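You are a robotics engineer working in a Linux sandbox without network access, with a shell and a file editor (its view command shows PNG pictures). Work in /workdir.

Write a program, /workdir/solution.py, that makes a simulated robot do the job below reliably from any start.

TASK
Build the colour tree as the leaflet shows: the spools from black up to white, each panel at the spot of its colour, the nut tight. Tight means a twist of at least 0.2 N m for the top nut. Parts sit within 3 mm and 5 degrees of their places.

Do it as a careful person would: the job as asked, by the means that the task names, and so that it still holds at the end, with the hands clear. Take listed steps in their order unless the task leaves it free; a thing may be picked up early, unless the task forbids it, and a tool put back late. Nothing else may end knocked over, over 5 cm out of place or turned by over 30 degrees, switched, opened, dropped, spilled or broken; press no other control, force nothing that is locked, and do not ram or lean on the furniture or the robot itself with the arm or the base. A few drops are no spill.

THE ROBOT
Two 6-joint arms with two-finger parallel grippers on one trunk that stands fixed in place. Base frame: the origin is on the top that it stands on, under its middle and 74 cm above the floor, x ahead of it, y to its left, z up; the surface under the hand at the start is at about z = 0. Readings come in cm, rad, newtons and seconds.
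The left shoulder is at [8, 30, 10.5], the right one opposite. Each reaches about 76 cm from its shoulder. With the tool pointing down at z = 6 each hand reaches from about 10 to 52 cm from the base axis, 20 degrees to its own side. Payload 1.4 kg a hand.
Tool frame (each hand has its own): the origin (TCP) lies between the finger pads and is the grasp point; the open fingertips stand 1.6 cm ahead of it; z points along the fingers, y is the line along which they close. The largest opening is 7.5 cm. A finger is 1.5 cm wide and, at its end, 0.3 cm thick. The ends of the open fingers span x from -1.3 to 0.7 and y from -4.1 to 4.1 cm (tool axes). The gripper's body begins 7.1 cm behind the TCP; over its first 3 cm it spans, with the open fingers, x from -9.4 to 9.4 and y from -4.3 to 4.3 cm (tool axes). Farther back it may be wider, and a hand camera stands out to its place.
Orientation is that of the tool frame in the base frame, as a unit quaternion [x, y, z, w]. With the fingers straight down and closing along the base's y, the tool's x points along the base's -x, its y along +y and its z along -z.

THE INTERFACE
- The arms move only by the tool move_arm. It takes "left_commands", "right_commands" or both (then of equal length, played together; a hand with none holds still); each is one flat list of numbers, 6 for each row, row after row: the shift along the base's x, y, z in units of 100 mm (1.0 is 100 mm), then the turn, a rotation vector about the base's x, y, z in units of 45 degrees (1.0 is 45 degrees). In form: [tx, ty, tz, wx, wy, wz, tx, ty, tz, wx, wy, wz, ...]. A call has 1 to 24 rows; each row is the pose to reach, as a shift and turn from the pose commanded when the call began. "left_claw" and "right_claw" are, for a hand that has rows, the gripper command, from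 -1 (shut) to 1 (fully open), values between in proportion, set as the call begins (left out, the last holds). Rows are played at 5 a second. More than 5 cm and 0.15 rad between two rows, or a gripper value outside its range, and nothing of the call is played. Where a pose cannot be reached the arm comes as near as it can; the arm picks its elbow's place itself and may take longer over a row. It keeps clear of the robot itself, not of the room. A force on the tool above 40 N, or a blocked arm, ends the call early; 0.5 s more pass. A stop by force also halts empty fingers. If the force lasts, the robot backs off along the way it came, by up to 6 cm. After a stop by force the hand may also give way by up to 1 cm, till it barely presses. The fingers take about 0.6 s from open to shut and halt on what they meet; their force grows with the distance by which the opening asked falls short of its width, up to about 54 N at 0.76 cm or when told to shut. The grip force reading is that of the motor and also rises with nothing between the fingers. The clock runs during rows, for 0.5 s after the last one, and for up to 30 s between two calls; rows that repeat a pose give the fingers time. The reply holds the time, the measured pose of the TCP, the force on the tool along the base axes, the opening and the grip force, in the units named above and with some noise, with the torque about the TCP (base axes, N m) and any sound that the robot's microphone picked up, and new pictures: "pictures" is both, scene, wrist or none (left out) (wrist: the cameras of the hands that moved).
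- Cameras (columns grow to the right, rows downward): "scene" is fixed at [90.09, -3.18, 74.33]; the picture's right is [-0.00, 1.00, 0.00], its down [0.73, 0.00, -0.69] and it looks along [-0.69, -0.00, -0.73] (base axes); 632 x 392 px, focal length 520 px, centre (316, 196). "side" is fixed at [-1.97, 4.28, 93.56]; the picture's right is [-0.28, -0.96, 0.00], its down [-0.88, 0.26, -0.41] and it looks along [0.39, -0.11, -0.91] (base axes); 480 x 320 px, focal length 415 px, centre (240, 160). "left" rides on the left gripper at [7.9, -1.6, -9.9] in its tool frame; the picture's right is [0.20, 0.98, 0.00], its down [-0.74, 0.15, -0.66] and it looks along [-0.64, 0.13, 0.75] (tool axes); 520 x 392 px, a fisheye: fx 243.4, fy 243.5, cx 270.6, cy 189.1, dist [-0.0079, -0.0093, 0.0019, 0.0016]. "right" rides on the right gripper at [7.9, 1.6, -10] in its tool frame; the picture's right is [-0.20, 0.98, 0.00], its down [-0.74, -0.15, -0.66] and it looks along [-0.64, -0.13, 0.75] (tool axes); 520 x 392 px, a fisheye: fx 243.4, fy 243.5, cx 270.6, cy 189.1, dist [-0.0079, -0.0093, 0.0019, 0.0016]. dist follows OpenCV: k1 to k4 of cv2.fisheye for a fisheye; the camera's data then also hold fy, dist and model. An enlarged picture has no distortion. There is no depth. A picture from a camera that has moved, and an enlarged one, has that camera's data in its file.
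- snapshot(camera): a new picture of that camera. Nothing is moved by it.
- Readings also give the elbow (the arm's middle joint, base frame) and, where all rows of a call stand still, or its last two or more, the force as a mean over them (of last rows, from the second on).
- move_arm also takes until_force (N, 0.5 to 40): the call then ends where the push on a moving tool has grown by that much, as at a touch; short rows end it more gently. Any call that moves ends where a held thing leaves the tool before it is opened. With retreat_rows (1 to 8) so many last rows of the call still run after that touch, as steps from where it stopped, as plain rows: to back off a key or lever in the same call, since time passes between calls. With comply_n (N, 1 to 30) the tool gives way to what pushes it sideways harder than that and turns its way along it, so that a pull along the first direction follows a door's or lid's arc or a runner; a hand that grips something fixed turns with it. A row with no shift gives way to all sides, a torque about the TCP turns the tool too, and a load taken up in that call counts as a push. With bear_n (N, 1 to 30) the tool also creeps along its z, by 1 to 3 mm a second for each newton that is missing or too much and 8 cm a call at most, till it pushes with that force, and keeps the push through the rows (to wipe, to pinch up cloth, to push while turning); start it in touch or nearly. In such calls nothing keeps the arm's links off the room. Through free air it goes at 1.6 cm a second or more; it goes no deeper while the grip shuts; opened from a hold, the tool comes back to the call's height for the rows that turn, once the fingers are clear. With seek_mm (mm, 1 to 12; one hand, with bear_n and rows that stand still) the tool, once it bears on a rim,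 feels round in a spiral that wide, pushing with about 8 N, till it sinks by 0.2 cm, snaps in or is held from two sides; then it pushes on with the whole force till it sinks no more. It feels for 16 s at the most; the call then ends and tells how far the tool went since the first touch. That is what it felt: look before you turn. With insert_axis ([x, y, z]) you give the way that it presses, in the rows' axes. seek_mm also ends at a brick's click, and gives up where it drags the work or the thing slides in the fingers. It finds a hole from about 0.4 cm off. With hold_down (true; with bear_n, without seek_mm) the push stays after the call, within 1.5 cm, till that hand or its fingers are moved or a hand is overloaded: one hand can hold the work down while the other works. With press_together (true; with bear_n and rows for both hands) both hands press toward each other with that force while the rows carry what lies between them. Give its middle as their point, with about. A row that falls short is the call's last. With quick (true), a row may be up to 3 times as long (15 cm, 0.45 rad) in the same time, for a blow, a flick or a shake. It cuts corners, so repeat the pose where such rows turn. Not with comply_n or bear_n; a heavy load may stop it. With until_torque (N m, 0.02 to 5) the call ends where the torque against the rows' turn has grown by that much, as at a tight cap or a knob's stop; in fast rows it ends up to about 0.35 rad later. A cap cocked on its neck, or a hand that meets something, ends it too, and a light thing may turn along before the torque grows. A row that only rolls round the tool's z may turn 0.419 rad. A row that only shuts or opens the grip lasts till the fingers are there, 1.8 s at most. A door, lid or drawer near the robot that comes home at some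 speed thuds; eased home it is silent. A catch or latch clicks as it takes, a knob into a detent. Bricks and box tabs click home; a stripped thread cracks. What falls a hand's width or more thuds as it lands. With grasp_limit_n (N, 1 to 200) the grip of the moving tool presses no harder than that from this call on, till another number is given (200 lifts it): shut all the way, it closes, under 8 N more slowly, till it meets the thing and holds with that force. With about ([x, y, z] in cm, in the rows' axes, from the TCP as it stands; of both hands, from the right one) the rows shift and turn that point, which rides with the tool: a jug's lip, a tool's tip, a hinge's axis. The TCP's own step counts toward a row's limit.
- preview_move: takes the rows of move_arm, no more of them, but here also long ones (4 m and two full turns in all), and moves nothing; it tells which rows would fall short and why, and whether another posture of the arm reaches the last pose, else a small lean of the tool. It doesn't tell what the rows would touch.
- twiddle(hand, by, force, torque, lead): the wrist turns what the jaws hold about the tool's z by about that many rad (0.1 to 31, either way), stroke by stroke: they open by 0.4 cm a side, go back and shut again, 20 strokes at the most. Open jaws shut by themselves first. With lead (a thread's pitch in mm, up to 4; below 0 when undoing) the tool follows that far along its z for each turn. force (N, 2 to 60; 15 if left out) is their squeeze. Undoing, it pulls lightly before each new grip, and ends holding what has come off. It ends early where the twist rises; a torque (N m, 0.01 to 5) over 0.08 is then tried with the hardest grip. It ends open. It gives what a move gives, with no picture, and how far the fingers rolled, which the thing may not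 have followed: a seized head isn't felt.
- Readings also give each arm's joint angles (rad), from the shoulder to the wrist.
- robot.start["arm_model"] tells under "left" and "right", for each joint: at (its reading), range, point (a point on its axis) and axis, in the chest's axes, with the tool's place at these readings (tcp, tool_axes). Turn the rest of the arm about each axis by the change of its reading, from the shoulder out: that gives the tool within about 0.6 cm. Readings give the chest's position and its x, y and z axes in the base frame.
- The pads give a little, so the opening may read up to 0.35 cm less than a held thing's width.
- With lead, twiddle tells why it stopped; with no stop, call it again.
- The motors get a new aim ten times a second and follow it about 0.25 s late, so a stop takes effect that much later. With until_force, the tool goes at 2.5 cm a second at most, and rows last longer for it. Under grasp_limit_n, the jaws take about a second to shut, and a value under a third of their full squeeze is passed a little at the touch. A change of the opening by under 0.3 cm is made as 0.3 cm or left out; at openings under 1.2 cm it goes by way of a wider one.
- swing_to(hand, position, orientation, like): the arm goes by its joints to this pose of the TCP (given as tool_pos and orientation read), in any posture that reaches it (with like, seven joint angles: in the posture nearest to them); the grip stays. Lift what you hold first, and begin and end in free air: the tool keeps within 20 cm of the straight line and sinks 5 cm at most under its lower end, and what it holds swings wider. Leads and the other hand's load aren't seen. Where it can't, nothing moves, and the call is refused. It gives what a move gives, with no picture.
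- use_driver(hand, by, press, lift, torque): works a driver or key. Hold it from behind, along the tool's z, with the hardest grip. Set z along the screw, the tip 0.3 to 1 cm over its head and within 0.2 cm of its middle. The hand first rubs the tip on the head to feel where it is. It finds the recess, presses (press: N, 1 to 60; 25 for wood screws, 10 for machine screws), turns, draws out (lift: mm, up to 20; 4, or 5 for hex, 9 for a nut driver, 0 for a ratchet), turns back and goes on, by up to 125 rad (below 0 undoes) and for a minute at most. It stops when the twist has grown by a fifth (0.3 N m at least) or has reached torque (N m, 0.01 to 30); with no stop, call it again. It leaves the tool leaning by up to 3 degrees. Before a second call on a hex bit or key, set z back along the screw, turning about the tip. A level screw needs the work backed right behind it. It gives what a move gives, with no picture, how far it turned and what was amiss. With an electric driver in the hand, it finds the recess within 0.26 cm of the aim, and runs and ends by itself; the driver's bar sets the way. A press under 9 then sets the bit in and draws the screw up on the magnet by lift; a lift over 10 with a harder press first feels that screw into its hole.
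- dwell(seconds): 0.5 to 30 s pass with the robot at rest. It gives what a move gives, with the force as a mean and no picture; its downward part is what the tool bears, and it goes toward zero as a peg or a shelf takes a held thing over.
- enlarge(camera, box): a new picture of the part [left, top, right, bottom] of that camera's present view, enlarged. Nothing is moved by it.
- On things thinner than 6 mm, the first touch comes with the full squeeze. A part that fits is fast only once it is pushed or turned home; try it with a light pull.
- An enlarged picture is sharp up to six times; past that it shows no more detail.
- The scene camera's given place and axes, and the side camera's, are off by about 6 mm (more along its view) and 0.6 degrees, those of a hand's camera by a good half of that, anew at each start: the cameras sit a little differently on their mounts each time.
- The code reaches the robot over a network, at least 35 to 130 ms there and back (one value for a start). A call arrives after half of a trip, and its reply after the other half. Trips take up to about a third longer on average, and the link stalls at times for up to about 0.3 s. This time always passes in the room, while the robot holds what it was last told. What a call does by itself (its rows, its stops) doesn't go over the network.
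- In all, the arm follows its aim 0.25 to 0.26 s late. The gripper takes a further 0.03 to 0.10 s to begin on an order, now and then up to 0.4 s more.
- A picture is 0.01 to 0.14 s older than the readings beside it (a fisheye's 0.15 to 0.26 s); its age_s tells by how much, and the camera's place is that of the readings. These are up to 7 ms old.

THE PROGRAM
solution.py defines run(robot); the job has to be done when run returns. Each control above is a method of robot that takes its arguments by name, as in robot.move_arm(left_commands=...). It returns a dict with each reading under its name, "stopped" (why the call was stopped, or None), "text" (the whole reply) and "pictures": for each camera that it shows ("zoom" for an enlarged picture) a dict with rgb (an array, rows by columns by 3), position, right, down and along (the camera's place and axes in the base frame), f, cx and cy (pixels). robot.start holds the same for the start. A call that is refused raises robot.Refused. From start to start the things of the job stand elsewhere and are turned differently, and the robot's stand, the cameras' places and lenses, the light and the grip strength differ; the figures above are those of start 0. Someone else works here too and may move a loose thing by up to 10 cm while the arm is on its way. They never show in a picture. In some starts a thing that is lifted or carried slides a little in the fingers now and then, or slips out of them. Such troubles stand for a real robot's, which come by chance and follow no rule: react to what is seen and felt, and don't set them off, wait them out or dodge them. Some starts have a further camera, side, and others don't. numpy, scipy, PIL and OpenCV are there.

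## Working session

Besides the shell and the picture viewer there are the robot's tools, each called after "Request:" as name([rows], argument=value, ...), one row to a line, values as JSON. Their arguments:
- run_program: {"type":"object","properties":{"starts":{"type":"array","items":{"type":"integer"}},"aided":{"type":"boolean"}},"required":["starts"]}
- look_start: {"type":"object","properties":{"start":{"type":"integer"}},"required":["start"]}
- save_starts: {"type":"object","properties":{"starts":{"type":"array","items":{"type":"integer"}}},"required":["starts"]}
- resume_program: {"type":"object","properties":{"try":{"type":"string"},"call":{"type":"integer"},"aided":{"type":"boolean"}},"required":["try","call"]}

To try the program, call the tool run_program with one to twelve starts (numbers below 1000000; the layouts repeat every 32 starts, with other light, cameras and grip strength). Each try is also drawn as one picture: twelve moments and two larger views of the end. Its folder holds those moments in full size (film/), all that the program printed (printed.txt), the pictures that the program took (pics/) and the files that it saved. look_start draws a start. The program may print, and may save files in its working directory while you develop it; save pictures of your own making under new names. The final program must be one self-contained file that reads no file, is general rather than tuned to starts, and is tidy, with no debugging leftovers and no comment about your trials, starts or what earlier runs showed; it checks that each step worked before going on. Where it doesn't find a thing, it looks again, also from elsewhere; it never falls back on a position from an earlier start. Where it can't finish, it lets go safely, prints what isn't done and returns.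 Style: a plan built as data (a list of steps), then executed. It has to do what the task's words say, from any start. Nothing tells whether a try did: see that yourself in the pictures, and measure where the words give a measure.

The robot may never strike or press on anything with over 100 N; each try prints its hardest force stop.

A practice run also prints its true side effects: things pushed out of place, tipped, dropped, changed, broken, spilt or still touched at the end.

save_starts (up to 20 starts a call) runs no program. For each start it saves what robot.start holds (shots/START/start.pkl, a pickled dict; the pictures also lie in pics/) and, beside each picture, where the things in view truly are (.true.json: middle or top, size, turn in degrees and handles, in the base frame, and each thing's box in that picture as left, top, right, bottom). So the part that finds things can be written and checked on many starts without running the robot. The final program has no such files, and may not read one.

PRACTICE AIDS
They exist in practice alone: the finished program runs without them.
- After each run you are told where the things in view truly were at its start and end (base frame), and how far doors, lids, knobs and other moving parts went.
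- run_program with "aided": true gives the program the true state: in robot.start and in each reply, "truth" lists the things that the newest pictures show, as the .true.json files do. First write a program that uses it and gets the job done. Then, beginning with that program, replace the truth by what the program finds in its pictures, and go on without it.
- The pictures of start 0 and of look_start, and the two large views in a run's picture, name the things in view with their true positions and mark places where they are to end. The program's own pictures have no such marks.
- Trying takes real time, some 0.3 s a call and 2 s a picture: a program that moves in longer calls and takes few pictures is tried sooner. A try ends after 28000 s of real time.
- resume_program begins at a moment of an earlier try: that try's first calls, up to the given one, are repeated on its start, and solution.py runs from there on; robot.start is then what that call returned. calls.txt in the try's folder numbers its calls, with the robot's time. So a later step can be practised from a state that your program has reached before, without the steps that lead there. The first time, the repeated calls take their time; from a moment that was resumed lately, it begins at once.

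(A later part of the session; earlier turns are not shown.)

```bash
cd /workdir; cat src/d_vision.py src/e_find.py
```

```text
# ---------------------------------------------------------------- pictures

class View:
    """A picture with its camera. `fix` takes the camera's given pose to the believed one."""

    def __init__(self, picture, fix=np.eye(4)):
        self.rgb = np.array(picture['rgb'], np.uint8)
        u, _, v = np.linalg.svd(np.c_[picture['right'], picture['down'], picture['along']])
        self.given = pose(picture['position'], u @ v)
        self.T = fix @ self.given
        self.f = np.array([picture['f'], picture.get('fy', picture['f'])], float)
        self.c = np.array([picture['cx'], picture['cy']]) - 0.5
        self.bend = np.r_[picture['dist'][::-1], 1] if picture.get('model') == 'fisheye' else None
        self.size = np.array(self.rgb.shape[1::-1])

    @property
    def eye(self):
        return self.T[:3, 3]

    def pixel(self, points):
        P = (np.asarray(points, float) - self.eye) @ self.T[:3, :3]
        if self.bend is None:
            return P[..., :2] / np.maximum(P[..., 2:], 1e-3) * self.f + self.c
        r = norm(P[..., :2], axis=-1, keepdims=True) + 1e-9
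        a = np.arctan2(r, P[..., 2:])
        return P[..., :2] / r * a * np.polyval(self.bend, a * a) * self.f + self.c

    def ray(self, pixels):
        m = (np.asarray(pixels, float) - self.c) / self.f
        if self.bend is None:
            return unit(np.concatenate([m, np.ones_like(m[..., :1])], -1)) @ self.T[:3, :3].T
        a = d = norm(m, axis=-1, keepdims=True) + 1e-9
        for _ in range(4):
            a = d / np.polyval(self.bend, a * a)
        return np.concatenate([m / d * np.sin(a), np.cos(a)], -1) @ self.T[:3, :3].T

    def on_level(self, pixels, z):
        d = self.ray(pixels)
        return self.eye + d * (z - self.eye[2]) / np.minimum(d[..., 2:], -1e-3)

    def holds(self, pixels, margin=2):
        inside = ((pixels > margin) & (pixels < self.size - 1 - margin)).all(-1)
        if self.bend is not None:
            inside &= norm(pixels - self.size / 2, axis=-1) < 0.485 * self.size[0]
        return inside

    def colour(self, pixels, blur=0.7):
        return sample(blurred(self, blur), pixels)


@functools.lru_cache(8)
def blurred(view, blur):
    return cv2.GaussianBlur(np.float32(view.rgb), (0, 0), blur)


def sample(image, pixels):
    uv = np.asarray(pixels, np.float32)
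    got = cv2.remap(image, uv.reshape(-1, uv.shape[-2], 2), None, cv2.INTER_LINEAR, borderMode=cv2.BORDER_REPLICATE)
    return got.reshape(uv.shape[:-1] + got.shape[2:])


def brightness(rgb):
    return np.log(rgb.mean(-1) + 10)


def likeness(rgb, colour):
    """How much of the colour there is in each pixel, from 0 to 1."""
    hsv = cv2.cvtColor(np.float32(rgb).reshape(-1, 1, 3), cv2.COLOR_RGB2HSV).reshape(rgb.shape)
    hue, width, _ = TINT[colour]
    off = np.square(((hsv[..., 0] - hue + 180) % 360 - 180) / width)
    return hsv[..., 1] * hsv[..., 2] / (hsv[..., 2] + 12) * np.exp(-0.5 * np.square(off.clip(0, 9)))


def contrast(kind, inner, outer):
    """How well two colours suit the two sides of an edge of this kind; about 1 is good."""
    if kind in COLOURS:
        tint = likeness(inner, kind) / min(0.2, 0.6 * TINT[kind][2])
        gain = tint - likeness(outer, kind) / min(0.2, 0.6 * TINT[kind][2])
        return np.maximum(gain, contrast('any', inner, outer).clip(0, 1) * tint.clip(0, 1) * (0.7 + gain).clip(0, 0.7))
    if kind == 'any':
        step = np.log(inner + 10) - np.log(outer + 10)
        return np.hypot(step.mean(-1), 2 * (step[..., 0] - step[..., 2])) / 0.2
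    step = brightness(inner) - brightness(outer)
    return dict(spot=step / 0.4, light=step / 0.12, dark=-step / 0.2)[kind]


# ---------------------------------------------------------------- edge models
# An edge is (kind, points, tangents, outward directions), in the frame of its thing.

def line_edge(kind, a, b, outward, step=0.4):
    a, b = np.array(a, float), np.array(b, float)
    n = max(2, int(round(norm(b - a) / step)))
    P = a + (b - a) * ((np.arange(n) + 0.75) / (n + 0.5))[:, None]
    return kind, P, np.tile(unit(b - a), (n, 1)), np.tile(np.array(outward, float), (n, 1))


def ring_edge(kind, centre, radius, n, keep=None):
    a = (np.arange(n) + 0.5) * 2 * np.pi / n
    out = np.c_[np.cos(a), np.sin(a), np.zeros(n)]
    P = np.array(centre, float) + radius * out
    use = np.ones(n, bool) if keep is None else keep(P, out)
    return kind, P[use], np.cross(Z, out)[use], out[use]


def flank_edges(eye, radius, z0, z1, step=0.3):
    """The two outlines of an upright cylinder round the z axis."""
    half = np.arccos(min(1, radius / norm(eye[:2])))
    outs = [rz(heading(eye) + side * half) @ X for side in (-1, 1)]
    return [line_edge('any', o * radius + z0 * Z, o * radius + z1 * Z, o, step) for o in outs]


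def slot_edges(middle, R, width):
    u, v = R[:, :2].T
    along, across = u * SLOT_L / 2, v * width / 2
    return [edge for s in (-1, 1) for edge in (
        line_edge('dark', middle - along + s * across, middle + along + s * across, s * v),
        line_edge('dark', middle + s * along - across / 2, middle + s * along + across / 2, s * u))]


def foot_edges(eye, filled):
    """The foot with its spots, its open slots and its rod."""
    edges = [ring_edge('any', FOOT_H * Z, FOOT_R - 0.08, 60, lambda P, o: ((eye - P) * o).sum(1) < -4),
             ring_edge('dark', 0.1 * Z, FOOT_R, 40, lambda P, o: ((eye - P) * o).sum(1) > 2),
             ring_edge('any', ROD_TOP * Z, 0.3, 12),
             *flank_edges(eye, ROD_R, FOOT_H + 0.3, ROD_TOP - 1.4, 0.4),
             *flank_edges(eye, ROD_R - 0.03, ROD_TOP - 1.3, ROD_TOP - 0.3, 0.2)]
    for k, colour in enumerate(COLOURS):
        R = rz(k * np.pi / 3)
        edges.append(ring_edge('spot', R @ (SPOT_AT, 0, FOOT_H + 0.02), SPOT_R, 16))
        edges += [] if colour in filled else slot_edges(R @ (SLOT_AT, 0, FOOT_H), R, SLOT_W)
    return edges


def panel_edges(colour, eye):
    """The outline of a panel as seen from eye, and the pale lines between its cells."""
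    near = np.sign(eye[1]) * THICK / 2 * Y
    face_seen = abs(eye[1]) > THICK / 2
    corners = np.insert(panel_outline(colour), 1, 0, axis=1)
    sides = list(zip(corners, np.roll(corners, -1, 0)))
    normals = [np.cross(Y, unit(b - a)) for a, b in sides]
    seen = [(eye - a) @ n > 0 for (a, _), n in zip(sides, normals)]
    edges = []
    for i, ((a, b), n) in enumerate(zip(sides, normals)):
        if seen[i]:
            edges.append(line_edge(colour, a - near, b - near, -unit(near) + n))
        if seen[i] != face_seen:
            edges.append(line_edge(colour, a + near, b + near, unit(near) + n))
        if seen[i] != seen[i - 1]:
            edges.append(line_edge(colour, a - 0.8 * near, a + 0.8 * near, n + normals[i - 1], 0.13))
    if face_seen:
        cells, x0 = CELLS[colour], -TAB_W / 2
        for row in range(1, 5):
            a = np.array([x0, 0, TAB_H + row * CELL_H]) + near
            edges.append(line_edge('line', a + 0.2 * X, a + (min(cells[row - 1:row + 1]) * CELL_W - 0.2) * X, Z, 0.6))
        if abs(unit(eye - 7 * Z)[1]) > 0.3:
            for row, col in itertools.product(range(5), range(1, 5)):
                if col < cells[row]:
                    a = np.array([x0 + col * CELL_W, 0, TAB_H + row * CELL_H]) + near
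                    edges.append(line_edge('line', a + 0.3 * Z, a + (CELL_H - 0.3) * Z, X, 0.9))
    return edges


def round_edges(name, eye):
    """The rims of a turned part that face the eye, and its flanks."""
    profile = np.array(PROFILE[name])
    normals = np.diff(profile, axis=0)[:, ::-1] * [1, -1]
    edges = [edge for (r, z0), (r1, z1) in zip(profile, profile[1:]) if r == r1
             for edge in flank_edges(eye, r, z0, z1, min(0.3, (z1 - z0) / 4))]
    for k, (r, z) in enumerate(profile):
        def seen(P, out):
            way = unit(eye - P)
            return (np.c_[(way * out).sum(1), way[:, 2]] @ unit(normals[max(k - 1, 0):k + 1]).T > 0.03).any(1)
        edges.append(ring_edge('any', z * Z, r, int(12 * r) + 10, seen))
    return edges


def model_of(name):
    """A thing's edges as seen from an eye in its frame, with the solids that hide its own far side."""
    if name == 'empty slot':
        return lambda eye: (slot_edges(1.6 * Z, np.eye(3), 0.62), [])
    if name in COLOURS:
        return lambda eye: (panel_edges(name, eye), SHAPE[name])
    return lambda eye: (round_edges(name, eye), SHAPE[name] if name == 'nut' else [])


def tree_model(parts):
    """The foot with the parts that are on it, given by their poses in the foot's frame."""
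    solids = SHAPE['foot'] + [solid for name, T in parts.items() for solid in moved(SHAPE[name], T)]
    shown = [name for name in COLOURS if name in parts] + [name for name in RADIUS if name in parts][-1:]

    def model(eye):
        edges = foot_edges(eye, parts)
        for name in shown:
            T = parts[name]
            edges += [(kind, at(T, P), D @ T[:3, :3].T, O @ T[:3, :3].T)
                      for kind, P, D, O in model_of(name)(at(inv(T), eye))[0]]
        return edges, solids
    return model


# ---------------------------------------------------------------- fitting models to pictures

class Samples:
    """The visible edge points of a model in one view, with how a nudge moves them."""

    def __init__(self, view, model, T, blockers):
        edges, own = model(at(inv(T), view.eye))
        kinds = np.concatenate([[e[0]] * len(e[1]) for e in edges])
        P, D, O = (np.concatenate([e[k] for e in edges]) for k in (1, 2, 3))
        P, D, O = at(T, P), D @ T[:3, :3].T, O @ T[:3, :3].T
        uv = view.pixel(P)
        use = view.holds(uv, 4) & ((P - view.eye) @ view.T[:3, 2] > 1)
        use &= np.arange(len(P)) % np.ceil(0.5 / (norm(np.cross(D, unit(P - view.eye)), axis=1) + 0.05)) == 0
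        use &= ~hidden(P, view.eye, moved(own, T) + list(blockers))
        P, D, O, self.uv, self.kinds = P[use], D[use], O[use], uv[use], kinds[use]
        slope = np.stack([view.pixel(P + 0.01 * e) - self.uv for e in np.eye(3)], -1) / 0.01
        self.along = unit(np.einsum('nij,nj->ni', slope, D))
        across = self.along[:, ::-1] * [1, -1]
        self.out = across * np.where(np.einsum('ni,nij,nj->n', across, slope, O) < 0, -1, 1)[:, None]
        self.J2 = np.concatenate([np.cross((P - T[:3, 3])[:, None], slope), slope], -1)
        self.J = np.einsum('ni,nij->nj', self.out, self.J2)
        self.view = view

    def response(self, uv, width, blur=0.7):
        """How well the picture suits each edge if it lay at uv (points, trials, 2)."""
        step = self.out[:, None] * width
        inner, outer = self.view.colour(uv - step, blur), self.view.colour(uv + step, blur)
        got = np.zeros(uv.shape[:2], np.float32)
        for kind in set(self.kinds):
            k = self.kinds == kind
            if kind == 'line':
                middle = self.view.colour(uv[k], blur)
                got[k] = (np.log(middle.min(-1) + 10) - np.log(np.maximum(inner[k], outer[k]).min(-1) + 10)) / 0.15
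            else:
                got[k] = contrast(kind, inner[k], outer[k])
        return got.clip(0, 1)

    def candidates(self, reach, count=3):
        """The best few edges along each point's normal: offsets in pixels, and weights."""
        s = np.arange(-reach - 1, reach + 1.1, 0.5)
        uv = self.uv[:, None] + self.out[:, None] * s[:, None]
        rgb = sum(self.view.colour(uv + self.along[:, None] * k) for k in (-1.2, 0, 1.2)) / 3
        slope = norm(np.roll(rgb, -1, 1) - np.roll(rgb, 1, 1), axis=-1)
        slope = np.where((self.kinds == 'line')[:, None], rgb.min(-1), slope)
        a, b, c = slope[:, 1:-3], slope[:, 2:-2], slope[:, 3:-1]
        near_best = cv2.dilate(slope, np.ones((1, 9), np.uint8))[:, 2:-2]
        uv = uv[:, 2:-2]
        weight = self.response(uv, 2.0) * ((b >= a) & (b > c)) * self.view.holds(uv) * (b / (near_best + 1e-6)) ** 2
        offset = s[2:-2] + 0.25 * (a - c) / np.minimum(a - 2 * b + c, -1e-6)
        best = np.argsort(-weight * (1 - 0.2 * np.abs(s[2:-2]) / reach), 1)[:, :count]
        return np.take_along_axis(offset, best, 1), np.take_along_axis(weight, best, 1)


class Fit:
    """A pose found in pictures: `support` is the share of its visible edges that were met."""

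    def __init__(self, T, cov, met=0.0, count=0, score=-np.inf):
        self.T, self.cov, self.count, self.score = T, cov, count, score
        self.support = met / max(count, 1)
        self.good = self.support > 0.4 and count > 25


def rough_poses(view, model, T, cov, blockers, count):
    """Slides the model over the picture and returns the poses at its best few places."""
    s = Samples(view, model, T, blockers)
    if len(s.uv) < 8:
        return []
    J = s.J2.mean(0)
    spread = J @ cov @ J.T
    reach = np.minimum(3 * np.sqrt(np.diag(spread)), 160)
    if reach.max() < 5:
        return []
    step = max(1.5, np.sqrt(reach.prod()) / 24)
    grid = np.stack(np.meshgrid(*[np.arange(-r, r + step, step) for r in reach]), -1)
    nudges = grid.reshape(-1, 2) @ (cov @ J.T @ np.linalg.inv(spread)).T
    uv = s.uv[:, None] + np.einsum('nij,kj->nki', s.J2, nudges)
    score = (s.response(uv, max(2.0, step), round(0.5 * step, 1)) * view.holds(uv)).sum(0).reshape(grid.shape[:2])
    peaks = np.flatnonzero(score >= cv2.dilate(score, np.ones((5, 5), np.uint8)))
    return [nudged(T, nudges[k]) for k in peaks[np.argsort(-score.ravel()[peaks])][:count]]


def polish(views, model, T, prior, cov, blockers, reaches):
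    """Pulls the model onto the edges near it, from many slightly different beginnings."""
    info = np.linalg.inv(cov)
    rng = np.random.default_rng(0)
    for reach in reaches:
        found = [s for s in (Samples(v, model, T, blockers) for v in views) if len(s.uv)]
        if sum(len(s.uv) for s in found) < 8:
            return Fit(prior, cov)
        J = np.concatenate([s.J for s in found])
        offset, weight = map(np.concatenate, zip(*[s.candidates(reach) for s in found]))
        home = gap(prior, T)
        wide = np.linalg.cholesky(np.linalg.inv(info + J.T @ J / len(J) * (5 / reach) ** 2))
        d = rng.standard_normal((24 if reach > 4 else 1, 6)) @ wide.T
        d[0] = 0
        for sigma in np.geomspace(max(1.0, reach / 3), 0.7, 8):
            miss = offset - (d @ J.T)[..., None]
            w = weight * np.exp(-0.5 * (miss / sigma) ** 2)
            w = w / (w.sum(-1, keepdims=True) + 0.3) * 0.3 / sigma ** 2
            H = (J.T * w.sum(-1)[:, None]) @ J + info
            d = np.linalg.solve(H, ((w * offset).sum(-1) @ J + info @ home)[..., None])[..., 0]
        met = (weight * np.exp(-0.5 * (offset - (d @ J.T)[..., None]) ** 2)).max(-1).sum(-1)
        score = met - np.einsum('ki,ij,kj->k', d - home, info, d - home)
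        k = score.argmax()
        T = nudged(T, d[k])
    return Fit(T, np.linalg.inv(H[k]), met[k], len(J), score[k])


def fit(views, model, prior, cov, blockers=(), tries=3):
    """The pose near `prior` at which a model suits the views best. The widest view comes first."""
    yaw = np.sqrt(cov[2, 2])
    guesses = [nudged(prior, k * cov[2] / yaw) for k in ((0, -1, 1, -2, 2) if yaw > 5 * DEG else (0,))]
    starts = [T for guess in guesses for T in [guess, *rough_poses(views[0], model, guess, cov, blockers, tries)]]
    best = max((polish(views[:1], model, T, prior, cov, blockers, (9, 4)) for T in starts), key=lambda f: f.score)
    return polish(views, model, best.T, prior, cov, blockers, (8, 4, 3) if len(views) > 1 else (3,))


def learned(cov, slopes, prior, found, nudge):
    """What a fit, begun with the doubt `prior`, tells of unknowns that nudge its thing by `slopes`."""
    gain = cov @ slopes.T @ np.linalg.inv(prior)
    return gain @ nudge, cov - gain @ (prior - found.cov) @ gain.T


def refine(views, model, T, cov, blur, blockers, tries=3):
    """Betters a pose T and its doubt by views whose own errors blur it. Also gives the fit."""
    found = fit(views, model, T, cov + blur, blockers, tries)
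    if found.good:
        step, cov = learned(cov, np.eye(6), cov + blur, found, gap(found.T, T))
        T = nudged(T, step)
    return T, cov, found


def agree(sightings, model, T, cov, blockers):
    """Betters a pose by several cameras' (views, blur), beginning with the one that sees most of it.
    If one of them then disagrees, the others get to begin. Gives a Fit with the support of them all."""
    sightings = sorted(sightings, key=lambda s: -sum(len(Samples(view, model, T, blockers).uv) for view in s[0]))
    results = [Fit(T, cov)]
    for first in range(len(sightings)):
        best, fits = (T, cov), []
        for views, blur in sightings[first:] + sightings[:first]:
            *best, found = refine(views, model, *best, blur, blockers)
            fits.append(found)
        results.append(Fit(*best, sum(f.support * f.count for f in fits), sum(f.count for f in fits)))
        if all(f.good or f.count < 80 for f in fits):
            break
    return max(results, key=lambda f: f.support * f.count)


# ---------------------------------------------------------------- searching the table
# Pictures are redrawn as seen from above, at the heights where a thing shows a feature.
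# A template is a list of (feature, height, points, weight), tried at every place and turn.

GRID = 0.4
PLACES = np.stack(np.meshgrid(np.arange(-4, 60, GRID), np.arange(-76, 76, GRID), indexing='ij'), -1)
# How much lighter and bluer than the table a part's top looks (logarithms), and the spread of each.
LOOK = {'black': (-0.58, 0.21, 0.2, 0.11), 'dark grey': (-0.23, 0.21, 0.15, 0.1), 'middle grey': (0.17, 0.21, 0.15, 0.1),
        'light grey': (0.45, 0.22, 0.17, 0.1), 'white': (0.68, 0.24, 0.2, 0.11), 'disc': (0.48, 0.24, 0.22, 0.11),
        'nut': (0.1, -0.6, 0.5, 0.3), 'foot': (-0.45, 0.25, 0.3, 0.2)}


class Survey:
    """A view with its bird's-eye pictures; what the robot's arms hide in it is left out."""

    def __init__(self, view, arms):
        self.view, self.levels = view, {}
        coarse = np.stack(np.meshgrid(*[np.arange(3, n, 6) for n in view.size]), -1)
        covered = hidden(view.eye + 250 * view.ray(coarse.reshape(-1, 2)), view.eye, arms + FIXTURES)
        covered = cv2.dilate(np.uint8(covered.reshape(coarse.shape[:2])), np.ones((3, 3), np.uint8))
        self.covered = cv2.resize(covered, tuple(view.size), interpolation=cv2.INTER_NEAREST)
        rgb, weight = self.level(0.0)
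        logs = np.log(rgb + np.float32(5))
        usual = np.median(logs[weight > 0], axis=0) if weight.any() else 0
        step = logs - usual
        plain = np.float32((weight > 0) & (np.ptp(step, axis=-1) < 0.1) & (np.abs(step[..., 1]) < 0.5))[..., None]
        self.table = np.float32(usual + cv2.blur(step * plain, (31, 31)) / (cv2.blur(plain, (31, 31))[..., None] + 0.02))

    def level(self, z):
        """The picture drawn at this height, and how much each place in it counts."""
        if z not in self.levels:
            view, points = self.view, np.insert(PLACES, 2, z, axis=-1)
            uv, way = view.pixel(points), view.eye - points
            distance = norm(way, axis=-1)
            seen = view.holds(uv) & (way @ view.T[:3, 2] < 0) & (sample(self.covered, uv) == 0)
            weight = seen * (view.f[0] / distance / 6).clip(0, 1) * (way[..., 2] / distance * 2.5 - 0.5).clip(0, 1)
            self.levels[z] = np.uint8(view.colour(uv)), np.uint8(255 * weight)
        rgb, weight = self.levels[z]
        return rgb, weight / np.float32(255)

    def shade(self, z):
        """How much lighter and how much bluer than the table each place is."""
        step = np.log(self.level(z)[0] + np.float32(5)) - self.table
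        return step.mean(-1), step[..., 2] - step[..., 0]

    def feature(self, name, z):
        """How much each place looks like a kind of part, or like a colour (name, least strength)."""
        if name not in LOOK:
            return (likeness(self.level(z)[0], name[0]) / name[1] * 2.5 - 2).clip(0, 1)
        (light, blue), (light_is, blue_is, light_by, blue_by) = self.shade(z), LOOK[name]
        return np.exp(-0.5 * (((light - light_is) / light_by) ** 2 + ((blue - blue_is) / blue_by) ** 2))


def circles(*radii, centre=(0, 0)):
    a = np.arange(40) * np.pi / 20
    return np.concatenate([np.c_[np.cos(a), np.sin(a)] * r + centre for r in radii])


def round_template(name):
    r, z = RADIUS[name], 1.2 if name == 'nut' else HEIGHT[name]
    return [(name, z, circles(*np.linspace(0.75, r - 0.3, 4)), 1.3), (name, z, circles(r + 0.6, r + 1.1), -1.3),
            (name, z, circles(0.1), -0.3)]


def foot_template():
    template = [('foot', FOOT_H, circles(3, 4, 5), 0.3), ('foot', FOOT_H, circles(9.5), -0.3)]
    for k, colour in enumerate(COLOURS):
        spot = (rz(k * np.pi / 3) @ X * SPOT_AT)[:2]
        template += [((colour, 0.22), FOOT_H, circles(0.2, 0.45, centre=spot), 0.15),
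                     ((colour, 0.22), FOOT_H, circles(1.5, centre=spot), -0.15)]
    return template


def standing_template(colour):
    def strip(x0, x1, y=0.0):
        return np.linspace((x0, y), (x1, y), 30) - (TAB_W / 2, 0)
    tint = colour, TINT[colour][2]
    template = [(tint, 15.5, strip(0, 4), -0.1)]
    for row, cells in enumerate(CELLS[colour]):
        z, end = round(STAND_FLOOR + TAB_H + (row + 0.5) * CELL_H, 1), cells * CELL_W
        template += [(tint, z, strip(0.2, end - 0.2), 0.08 * cells),
                     (tint, z, np.r_[strip(-1.6, -0.4), strip(end + 0.4, end + 1.6)], -0.16),
                     (tint, z, np.r_[strip(0, end, -1.5), strip(0, end, 1.5)], -0.04 * cells)]
    return template


def sweep(surveys, template, turns=1, count=6):
    """The best few places and turns of a template on the table, as (score, pose)."""
    maps = {}
    for name, z in {part[:2] for part in template}:
        weights = [survey.level(z)[1] for survey in surveys]
        maps[name, z] = sum(s.feature(name, z) * w for s, w in zip(surveys, weights)) / (sum(weights) + 0.2)
    half = int(max(norm(part[2], axis=1).max() for part in template) / GRID) + 2
    scores = np.zeros((turns,) + PLACES.shape[:2], np.float32)
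    for k, (key, image) in itertools.product(range(turns), maps.items()):
        kernel = np.zeros((2 * half + 1,) * 2, np.float32)
        for _, _, points, weight in (part for part in template if part[:2] == key):
            cells = np.rint(points @ rz(2 * np.pi * k / turns)[:2, :2].T / GRID).astype(int) + half
            np.add.at(kernel, tuple(cells.T), weight / len(points))
        scores[k] += cv2.filter2D(np.float32(image), -1, kernel, borderType=cv2.BORDER_CONSTANT)
    best = np.argwhere((scores >= maximum_filter(scores, (turns // 4 + 1, 11, 11), mode='wrap')) & (scores > 0.1))
    best = best[np.argsort(-scores[tuple(best.T)])[:count]]
    return [(scores[k, i, j], pose((*PLACES[i, j], 0), rz(2 * np.pi * k / turns))) for k, i, j in best]


def examine(surveys, name, T, blockers):
    """Fits a part near T to the pictures that show that place best. Gives their support, and the pose."""
    cell = tuple(np.rint((T[:2, 3] - PLACES[0, 0]) / GRID).astype(int).clip(0, np.subtract(PLACES.shape[:2], 1)))

    def clarity(survey):
        sharpness = min(survey.view.f[0] / norm(survey.view.eye - T[:3, 3]), 20)
        weight = survey.level(HEIGHT.get(name, 8.1))[1][cell]
        return weight and weight * sharpness * (1 - hidden(corners(name, T), survey.view.eye, blockers).mean())

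    cov, met, count = resting_doubt(name, T, 0.6), 0, 20
    for survey in sorted(filter(clarity, surveys), key=clarity)[:-6:-1]:
        blur = doubt(T, 0.35, 0.5 * DEG, survey.view.eye)
        T, cov, found = refine([survey.view], model_of(name), T, cov, blur, blockers, 1)
        met, count = met + found.support * found.count, count + found.count
    return met / count, T


def find_panel(surveys, colour, blockers):
    """The pose of a panel that stands in a stand, or None."""
    best = 0.55, None
    for score, T in sweep(surveys, standing_template(colour), 48, 4):
        support, T = examine(surveys, colour, shifted(T, STAND_FLOOR * Z), blockers)
        best = max(best, (support + 0.5 * score, T), key=lambda pair: pair[0])
    return best[1]


def find_rounds(surveys, names, blockers):
    """The poses of the turned parts. The spools look alike, so the places are shared out among all."""
    places, worth, poses = [], np.zeros((len(names), 10 * len(names))), {}
    for row, name in enumerate(names):
        for score, T in sweep(surveys, round_template(name), count=10 if name == 'nut' else 6):
            if clearance(at(T, [0.5 * Z]), 0, blockers) > 0.5:
                support, T = examine(surveys, name, T, blockers)
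                column = next((k for k, p in enumerate(places) if norm(p - T[:3, 3]) < 2), len(places))
                places += [T[:3, 3]] * (column == len(places))
                if support + 0.5 * score > max(worth[row, column], 0.72):
                    worth[row, column], poses[row, column] = support + 0.5 * score, T
    return {names[row]: poses[row, column] for row, column in zip(*linear_sum_assignment(-worth)) if worth[row, column]}
```

```bash
cd /workdir; cat src/f_arm.py
```

```text
# ---------------------------------------------------------------- cameras and arms

class Trouble(Exception):
    """Something did not go as meant; the step may be tried again."""


class Stopped(Trouble):
    """A move ended early."""


class Scene:
    """Where the things are believed to be, and the robot's latest readings."""

    def __init__(self, robot):
        self.robot, self.readings = robot, robot.start
        self.lying = {}
        self.stands = {}
        self.built = set()
        self.fixtures = FIXTURES + UNKNOWN + [leaflet_zone(60, -60)]
        self.dice = np.random.default_rng(0)
        self.arms = [Arm(self, side) for side in BASES]
        self.fixed = [Camera(self, name) for name in ('side', 'scene') if name in robot.start['pictures']]

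    def other(self, arm):
        return self.arms[arm is self.arms[0]]

    def holder(self, name):
        return next((arm for arm in self.arms if arm.load == name), None)

    def things(self, without=None):
        """The solids of all that is on the table; without the foot is also without what is on it."""
        left_out = {without} | (self.built if without == 'foot' else set())
        solids = [s for name, T in self.lying.items() if name not in left_out for s in moved(SHAPE[name], T)]
        return solids + [s for T in self.stands.values() for s in moved(STAND, T)]

    def place_of(self, name):
        foot = self.lying['foot']
        return slot_pose(foot, name) if name in COLOURS else shifted(foot, SEAT[name] * Z)

    def placed(self, name):
        """Whether a part was left at its place on the tree, though it may not sit well there."""
        return name in self.lying and norm(gap(self.lying[name], self.place_of(name))[3:5]) < 1.3

    def set_foot(self, T):
        for name in self.built:
            self.lying[name] = T @ inv(self.lying['foot']) @ self.lying[name]
        self.lying['foot'] = T

    def fence(self, *more):
        """Keeps the arms to the part of the table on which the work lies."""
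        middle, ys = self.lying['foot'][1, 3], [T[1, 3] for T in self.lying.values()]
        left, right = max(62, max(ys) + 17), min(-62, min(ys) - 17)
        self.fixtures = [*FIXTURES, leaflet_zone(middle + 33, middle - 33), *more,
                         box((-20, left, 0), (90, 120, 28)), box((-20, -120, 0), (90, right, 28))]

    def tree(self):
        return tree_model({name: inv(self.lying['foot']) @ self.lying[name] for name in self.built})

    def blockers(self, without=None):
        """All that may hide something from a camera."""
        return self.things(without) + [s for arm in self.arms for s in arm.solids(without)]


class Camera:
    """A fixed camera. The errors of its given place are learned from sightings of the foot."""
    USUAL = np.zeros(6)
    SPREAD = np.r_[[0.8 * DEG] * 3, [1.3] * 3]
    WOBBLE = 0.02, 0.02 * DEG

    def __init__(self, scene, name):
        self.scene, self.name = scene, name
        self.lens = View(scene.robot.start['pictures'][name])
        self.errors = self.USUAL
        self.cov = np.diag(self.SPREAD ** 2)

    def given(self):
        return self.lens.given

    def place(self, errors):
        return nudged(self.given(), errors)

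    def aimed(self):
        """The camera's geometry as it stands now, without a new picture."""
        self.lens.T = self.place(self.errors)
        return self.lens

    def slopes(self, T):
        """How each error would seem to nudge a thing at T."""
        now = self.place(self.errors)
        steps = 1e-4 * np.eye(len(self.errors))
        return np.array([gap(now @ inv(self.place(self.errors + e)) @ T, T) for e in steps]).T / 1e-4

    def doubt(self, T):
        slopes = self.slopes(T)
        return slopes @ self.cov @ slopes.T + doubt(T, *self.WOBBLE, pivot=self.aimed().eye)

    def sight(self, points, name):
        """The share of these points on a part that the camera sees."""
        lens = self.aimed()
        in_view = lens.holds(lens.pixel(points)) & ((points - lens.eye) @ lens.T[:3, 2] > 1)
        return np.mean(in_view & ~hidden(points, lens.eye, self.scene.blockers(name)))

    def picture(self, frame=None):
        """The whole view, or an enlarged part (left, top, right, bottom) of it."""
        if frame is None:
            picture = self.scene.robot.snapshot(camera=self.name)['pictures'][self.name]
        else:
            picture = self.scene.robot.enlarge(camera=self.name, box=[int(v) for v in frame])['pictures']['zoom']
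        return View(picture, self.place(self.errors) @ inv(self.given()))

    def close_up(self, points, border=6):
        """An enlarged picture of the points, or None if they are out of view."""
        lens = self.aimed()
        uv = lens.pixel(points[(points - lens.eye) @ lens.T[:3, 2] > 1])
        if not lens.holds(uv).any():
            return None
        half = np.maximum(np.ptp(uv, axis=0) / 2 + border, lens.size / 14)
        middle = (uv.min(0) + uv.max(0)) / 2
        return self.picture(np.r_[(middle - half).clip(0, lens.size), (middle + half).clip(0, lens.size)])

    def pictures(self, *regions):
        """An enlarged picture of each set of points that is in view."""
        return [view for view in (self.close_up(points, 12) for points in regions) if view]

    def register(self, views):
        """Finds the foot in the views, learns from it, and sets the views true to it."""
        foot = self.scene.lying['foot']
        prior = self.doubt(foot)
        found = fit(views, self.scene.tree(), foot, prior, self.scene.blockers('foot'))
        if found.support < 0.36 or found.count < 60:
            return None
        step, self.cov = learned(self.cov, self.slopes(foot), prior, found, gap(found.T, foot))
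        self.errors = self.errors + step
        self.cov += np.diag((0.02 * self.SPREAD) ** 2)
        for view in views:
            view.T = foot @ inv(found.T) @ view.T
        return found


class Arm(Camera):
    """An arm with its hand camera. Its errors: joint offsets, sag, its base and the camera's mount."""
    USUAL = np.r_[np.radians([0, 0.35, 0, 0, 0, 0,  0, -0.45, -0.15, -0.65, -1.1, -1.5,  0, -1.1, 0]), 0, 0, -0.2, [0] * 6]
    SPREAD = np.r_[np.radians([0.5, 0.5, 0.4, 2.8, 1.6, 2.8,  0.1, 0.15, 0.15, 0.3, 0.3, 0.3,  0.35, 0.4, 1.2]), 2, 1.6, 0.2,
                   [0.3 * DEG] * 3, [0.3] * 3]
    WOBBLE = 0.08, 0.15 * DEG

    def __init__(self, scene, side):
        super().__init__(scene, side)
        self.nominal = pose(BASES[side])
        self.aim = self.reading()
        self.mount = inv(self.aim) @ self.lens.given
        self.camera_y = round(self.mount[1, 3], 1)
        self.load, self.grip = None, None

    # ----- where the arm is

    def reading(self):
        readings = self.scene.readings
        return pose(readings[self.name + '_tool_pos'], Rotation.from_quat(readings[self.name + '_orientation']).as_matrix())

    def width(self):
        return self.scene.readings[self.name + '_gripper_width']

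    def strained(self):
        """Whether the hand bears on something."""
        force = self.scene.readings[self.name + '_contact_force']
        return norm(force) > 11 or norm(gap(self.aim, self.reading())[3:]) > 1.8

    def bias(self, q, errors):
        """By how much the joints lie from their readings: an offset, and a sag under the hand's weight."""
        frames = chain(self.nominal, q)
        hand = frames[-1][..., :3, :] @ [-3, 0, -10, 1]
        levers = np.stack([np.cross(F[..., :3, axis], hand - F[..., :3, 3])[..., 2] for F, axis in zip(frames, AXES)], -1)
        return errors[:6] + errors[6:12] * levers / (0.7 * LEVERS)

    def given(self):
        return self.reading() @ self.mount

    def place(self, errors):
        q = posture(self.nominal, self.reading())
        tool = chain(nudged(self.nominal, errors[12:18]), q + self.bias(q, errors))[-1]
        return tool @ nudged(self.mount, errors[18:])

    def base(self):
        return nudged(self.nominal, self.errors[12:18])

    def joints(self, T=None):
        """The true posture now, or that to which a commanded pose leads."""
        q = posture(self.nominal, self.reading() if T is None else T)
        return q + self.bias(q, self.errors)

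    def tool(self):
        return chain(self.base(), self.joints())[-1]

    def held(self):
        return self.tool() @ self.grip

    def solids(self, without=None, q=None):
        frames = chain(self.base(), self.joints() if q is None else q)
        opening = self.width() + (0.7 if without == self.load and without in RADIUS else 0)
        solids = moved(hand_solids(round(opening, 1), self.camera_y), frames[-1])
        solids += [solid.moved(frames[k]) for k, solid in LINK_SOLIDS] + [CAMERA_BOX.moved(frames[-1] @ self.mount)]
        return solids + (moved(SHAPE[self.load], self.held()) if self.load not in (None, without) else [])

    def pictures(self, *regions):
        return [self.picture()] + super().pictures(*regions)

    # ----- where it can go

    def limits(self):
        low, high = LOW + self.errors[:6].clip(0) + 0.03, HIGH + self.errors[:6].clip(None, 0) - 0.03
        return np.maximum(low, [-2, -0.75, 0.55, -2, -2, -3]), np.minimum(high, [2, 2, 2.8, 2, 2, 3])

    def room(self, q):
        """How far a posture, or each of a stack, lies from the nearest joint limit."""
        low, high = self.limits()
        return np.minimum(q - low, high - q).min(-1)

    def clearance(self, q, solids, opening=None, cargo=None):
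        """The gap to the solids in each posture; cargo is a name with its poses in the tool frame."""
        frames = chain(self.base(), q)
        opening = round(self.width() if opening is None else opening, 1)
        groups = [(frames[k], balls) for k, balls in LINK_BALLS] + [(frames[-1], hand_balls(opening, self.camera_y))]
        if cargo:
            groups.append((frames[-1] @ cargo[1], load_balls(cargo[0])))
        points = np.concatenate([at(T, balls[:, :3]) for T, balls in groups], -2)
        return clearance(points, np.concatenate([balls[:, 3] for _, balls in groups]), solids)

    def surroundings(self):
        return self.scene.things() + self.scene.other(self).solids() + self.scene.fixtures + [TABLE]

    def keep_out(self):
        return moved(KEEP_OUT, self.base() @ inv(self.nominal))

    def allowed(self, *tools):
        """Whether the controller would let the arm go through these poses to the last of them."""
        q = posture(self.base(), np.array(tools))
        aims = self.aims(np.r_[np.linspace(self.joints(), q[0], 12)[1:], q[1:]])
        return f' {len(aims)} (' not in self.scene.robot.preview_move(**self.rows(aims))['text']

    # ----- moving

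    def aims(self, postures):
        return chain(self.nominal, postures - self.bias(postures, self.errors))[-1]

    def rows(self, aims):
        steps = np.array([gap(T, self.aim) for T in aims])
        return {self.name + '_commands': np.c_[steps[:, 3:] / 10, steps[:, :3] / (45 * DEG)].ravel().tolist()}

    def send(self, aims, **options):
        """Plays commanded poses, with further ones between those that lie too far apart."""
        aims = [T for A, B in zip([self.aim, *aims], aims) for T in between(A, B, 4.5, 0.14)]
        for first in range(0, len(aims), 24):
            part = aims[first:first + 24]
            self.scene.readings = self.scene.robot.move_arm(**self.rows(part), **options)
            self.aim = part[-1]
            if self.scene.readings['stopped']:
                self.aim = self.reading()
                raise Stopped(f"the {self.name} arm was {self.scene.readings['stopped']}")

    def play(self, postures, rest=1, **options):
        self.send(self.aims(np.concatenate([postures] + [postures[-1:]] * rest)), **options)

    def slide(self, aim, heights):
        self.send([shifted(aim, z * Z) for z in heights])

    def jaws(self, opening, **options):
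        self.send([self.aim] * 2, **{self.name + '_claw': 2 * min(opening / FULL_OPENING, 1) - 1}, **options)
        return self.width()

    def glide(self, T, step=1.0, keep=1.0, **options):
        """Moves the tool straight to T. The command keeps this share of its present lead over the arm."""
        lead = self.joints(self.aim) - self.joints()
        q = posture(self.base(), between(self.tool(), T, step, min(0.11, step / 12)))
        if self.room(q[-1]) < -0.03:
            raise Trouble(f'the {self.name} arm cannot reach')
        self.play(q + lead * np.linspace(1, keep, len(q) + 1)[1:, None], **options)

    def settle(self, T, within, angle=1.0 * DEG):
        """Corrects until the tool is at T, or until it meets something just short of it."""
        for _ in range(5):
            now = self.tool()
            miss, askew = gap(T, now)[3:], norm(gap(T, now)[:3]) > angle
            if norm(miss) < within and not askew:
                return
            self.glide(T if askew else shifted(now, miss))
            if self.strained():
                self.glide(self.tool(), keep=0.4)
                if norm(gap(T, self.tool())[3:]) > 0.8:
                    raise Trouble(f'something is in the way of the {self.name} hand')
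                return

    def travel(self, goal, margin=2.5):
        """Goes to a posture along a path that keeps clear of everything, slowly where it is narrow."""
        start, solids, barred = self.joints(), self.surroundings(), self.keep_out()
        cargo = self.load and (self.load, self.grip)
        ends = self.clearance(np.array([start, goal]), solids, cargo=cargo)
        least = min(1, self.clearance(np.array([start, goal]), barred).min() - 0.3)
        for wide in (margin, margin / 2, 0.6):
            def free(q):
                away = norm((q[:, None] - [start, goal]) * LEVERS, axis=-1)
                need = np.minimum(wide, (ends - 0.2 + 0.06 * (wide - 0.5) * away).min(-1))
                return (self.clearance(q, solids, cargo=cargo) > need) & (self.clearance(q, barred) > least)
            path = plan_path(start, goal, free, *self.limits())
            if path:
                break
        else:
            raise Trouble(f'the {self.name} arm has no free path')
        rows = []
        for a, b in zip(path, path[1:]):
            fine = np.linspace(a, b, 60)
            tools = chain(self.base(), fine)[-1]
            steps = np.array([gap(B, A) for A, B in zip(tools, tools[1:])])
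            size = np.maximum(norm(steps[:, 3:], axis=1), 30 * norm(steps[:, :3], axis=1))
            pace = (self.clearance(fine[1:], solids, cargo=cargo) + 0.3).clip(1.0, 3.6)
            clock = np.r_[0, np.cumsum(np.maximum(size / pace, np.abs(b - a).max() / 59 / 0.12))]
            ticks = np.linspace(0, clock[-1], int(clock[-1]) + 2)[1:]
            rows += [a + (b - a) * share for share in np.interp(ticks, clock, np.linspace(0, 1, 60))] + [b]
        self.play(np.array(rows))

    def go(self, T, **options):
        self.travel(posture(self.base(), T), **options)

    def withdraw(self):
        """Draws the open hand away from what is near it, in a few straight legs: backward if it can."""
        scene, T = self.scene, self.tool()
        solids = scene.things() + scene.other(self).solids() + [TABLE]
        least = min(self.clearance(self.joints()[None], self.surroundings())[0] - 0.2, 0.8)
        steps = np.arange(0, 11, 0.7)
        for _ in range(4):
            back = -T[:3, 2]
            ways = unit(np.array([back, Z + 2 * back, Z + back, 2 * Z + back, Z, *BEVELS @ T[:3, :3].T]))
            pitched = np.array([[T @ pose(R=ry(rate * s * DEG)) for s in steps] for rate in (0, -2.5, 2.5)])
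            tools = pose(ways[:, None] * steps[:, None]) @ pitched[:, None]
            q = posture(self.base(), tools)
            free = self.clearance(q, solids)
            clear = np.minimum(free, self.clearance(q, scene.fixtures)) > least
            open_way = np.cumprod((self.room(q) > -0.03) & clear, axis=-1) > 0
            cost = 0.015 * steps + 0.03 * np.arange(len(ways)).clip(0, 8)[:, None] + np.array([0, 0.2, 0.2])[:, None, None]
            worth = free.clip(None, 2.6) + 0.05 * (tools[..., :3, 3] - T[:3, 3]) @ (back + Z) * (free < 2) - cost
            best = np.unravel_index(np.where(open_way, worth, -9).argmax(), worth.shape)
            T = tools[best]
            if best[-1]:
                self.glide(T, 0.8)
            if free[best] > 2 or not best[-1]:
                return

    def park(self):
        """Draws the hand back and up, out of the other hand's way."""
        q = np.array([0.5 * np.sign(self.nominal[1, 3]), -0.6, 1.5, 1.2, 0, 0])
        if np.abs(self.joints() - q).max() > 0.15:
            self.travel(q)

    def rise(self):
        """Lifts the hand straight up from its start, leaning it outward as far as that needs."""
        T, outward, path = self.tool(), -rz(self.joints()[0]) @ Y, []
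        for up in np.arange(1, 15, 1.5):
            q = posture(self.base(), np.array([shifted(swung(T, a * DEG * outward, T[:3, 3]), up * Z) for a in range(60)]))
            path.append(q[np.argmax(self.room(q) > 0)])
        self.play(np.array(path), rest=0)

    def vantages(self, point, near, far, steep):
        """Free postures in which the hand's camera looks down at the point, and the camera's places."""
        rng, n = self.scene.dice, 30000
        R = Rotation.random(n, rng).as_matrix()
        sight = np.einsum('nij,nj->ni', R, unit(rng.uniform((-0.55, -0.5, 1), (0.55, -0.15, 1), (n, 3))))
        down = sight[:, 2] < -steep
        eyes = point - sight[down] * rng.uniform(near, far, (down.sum(), 1))
        q = posture(self.base(), pose(eyes, R[down]) @ inv(self.mount))
        good = np.flatnonzero(self.room(q) > 0.1)
        if len(good):
            good = good[self.clearance(q[good], self.surroundings(), cargo=self.load and (self.load, self.grip)) > 3.5]
        return q[good], eyes[good]
```

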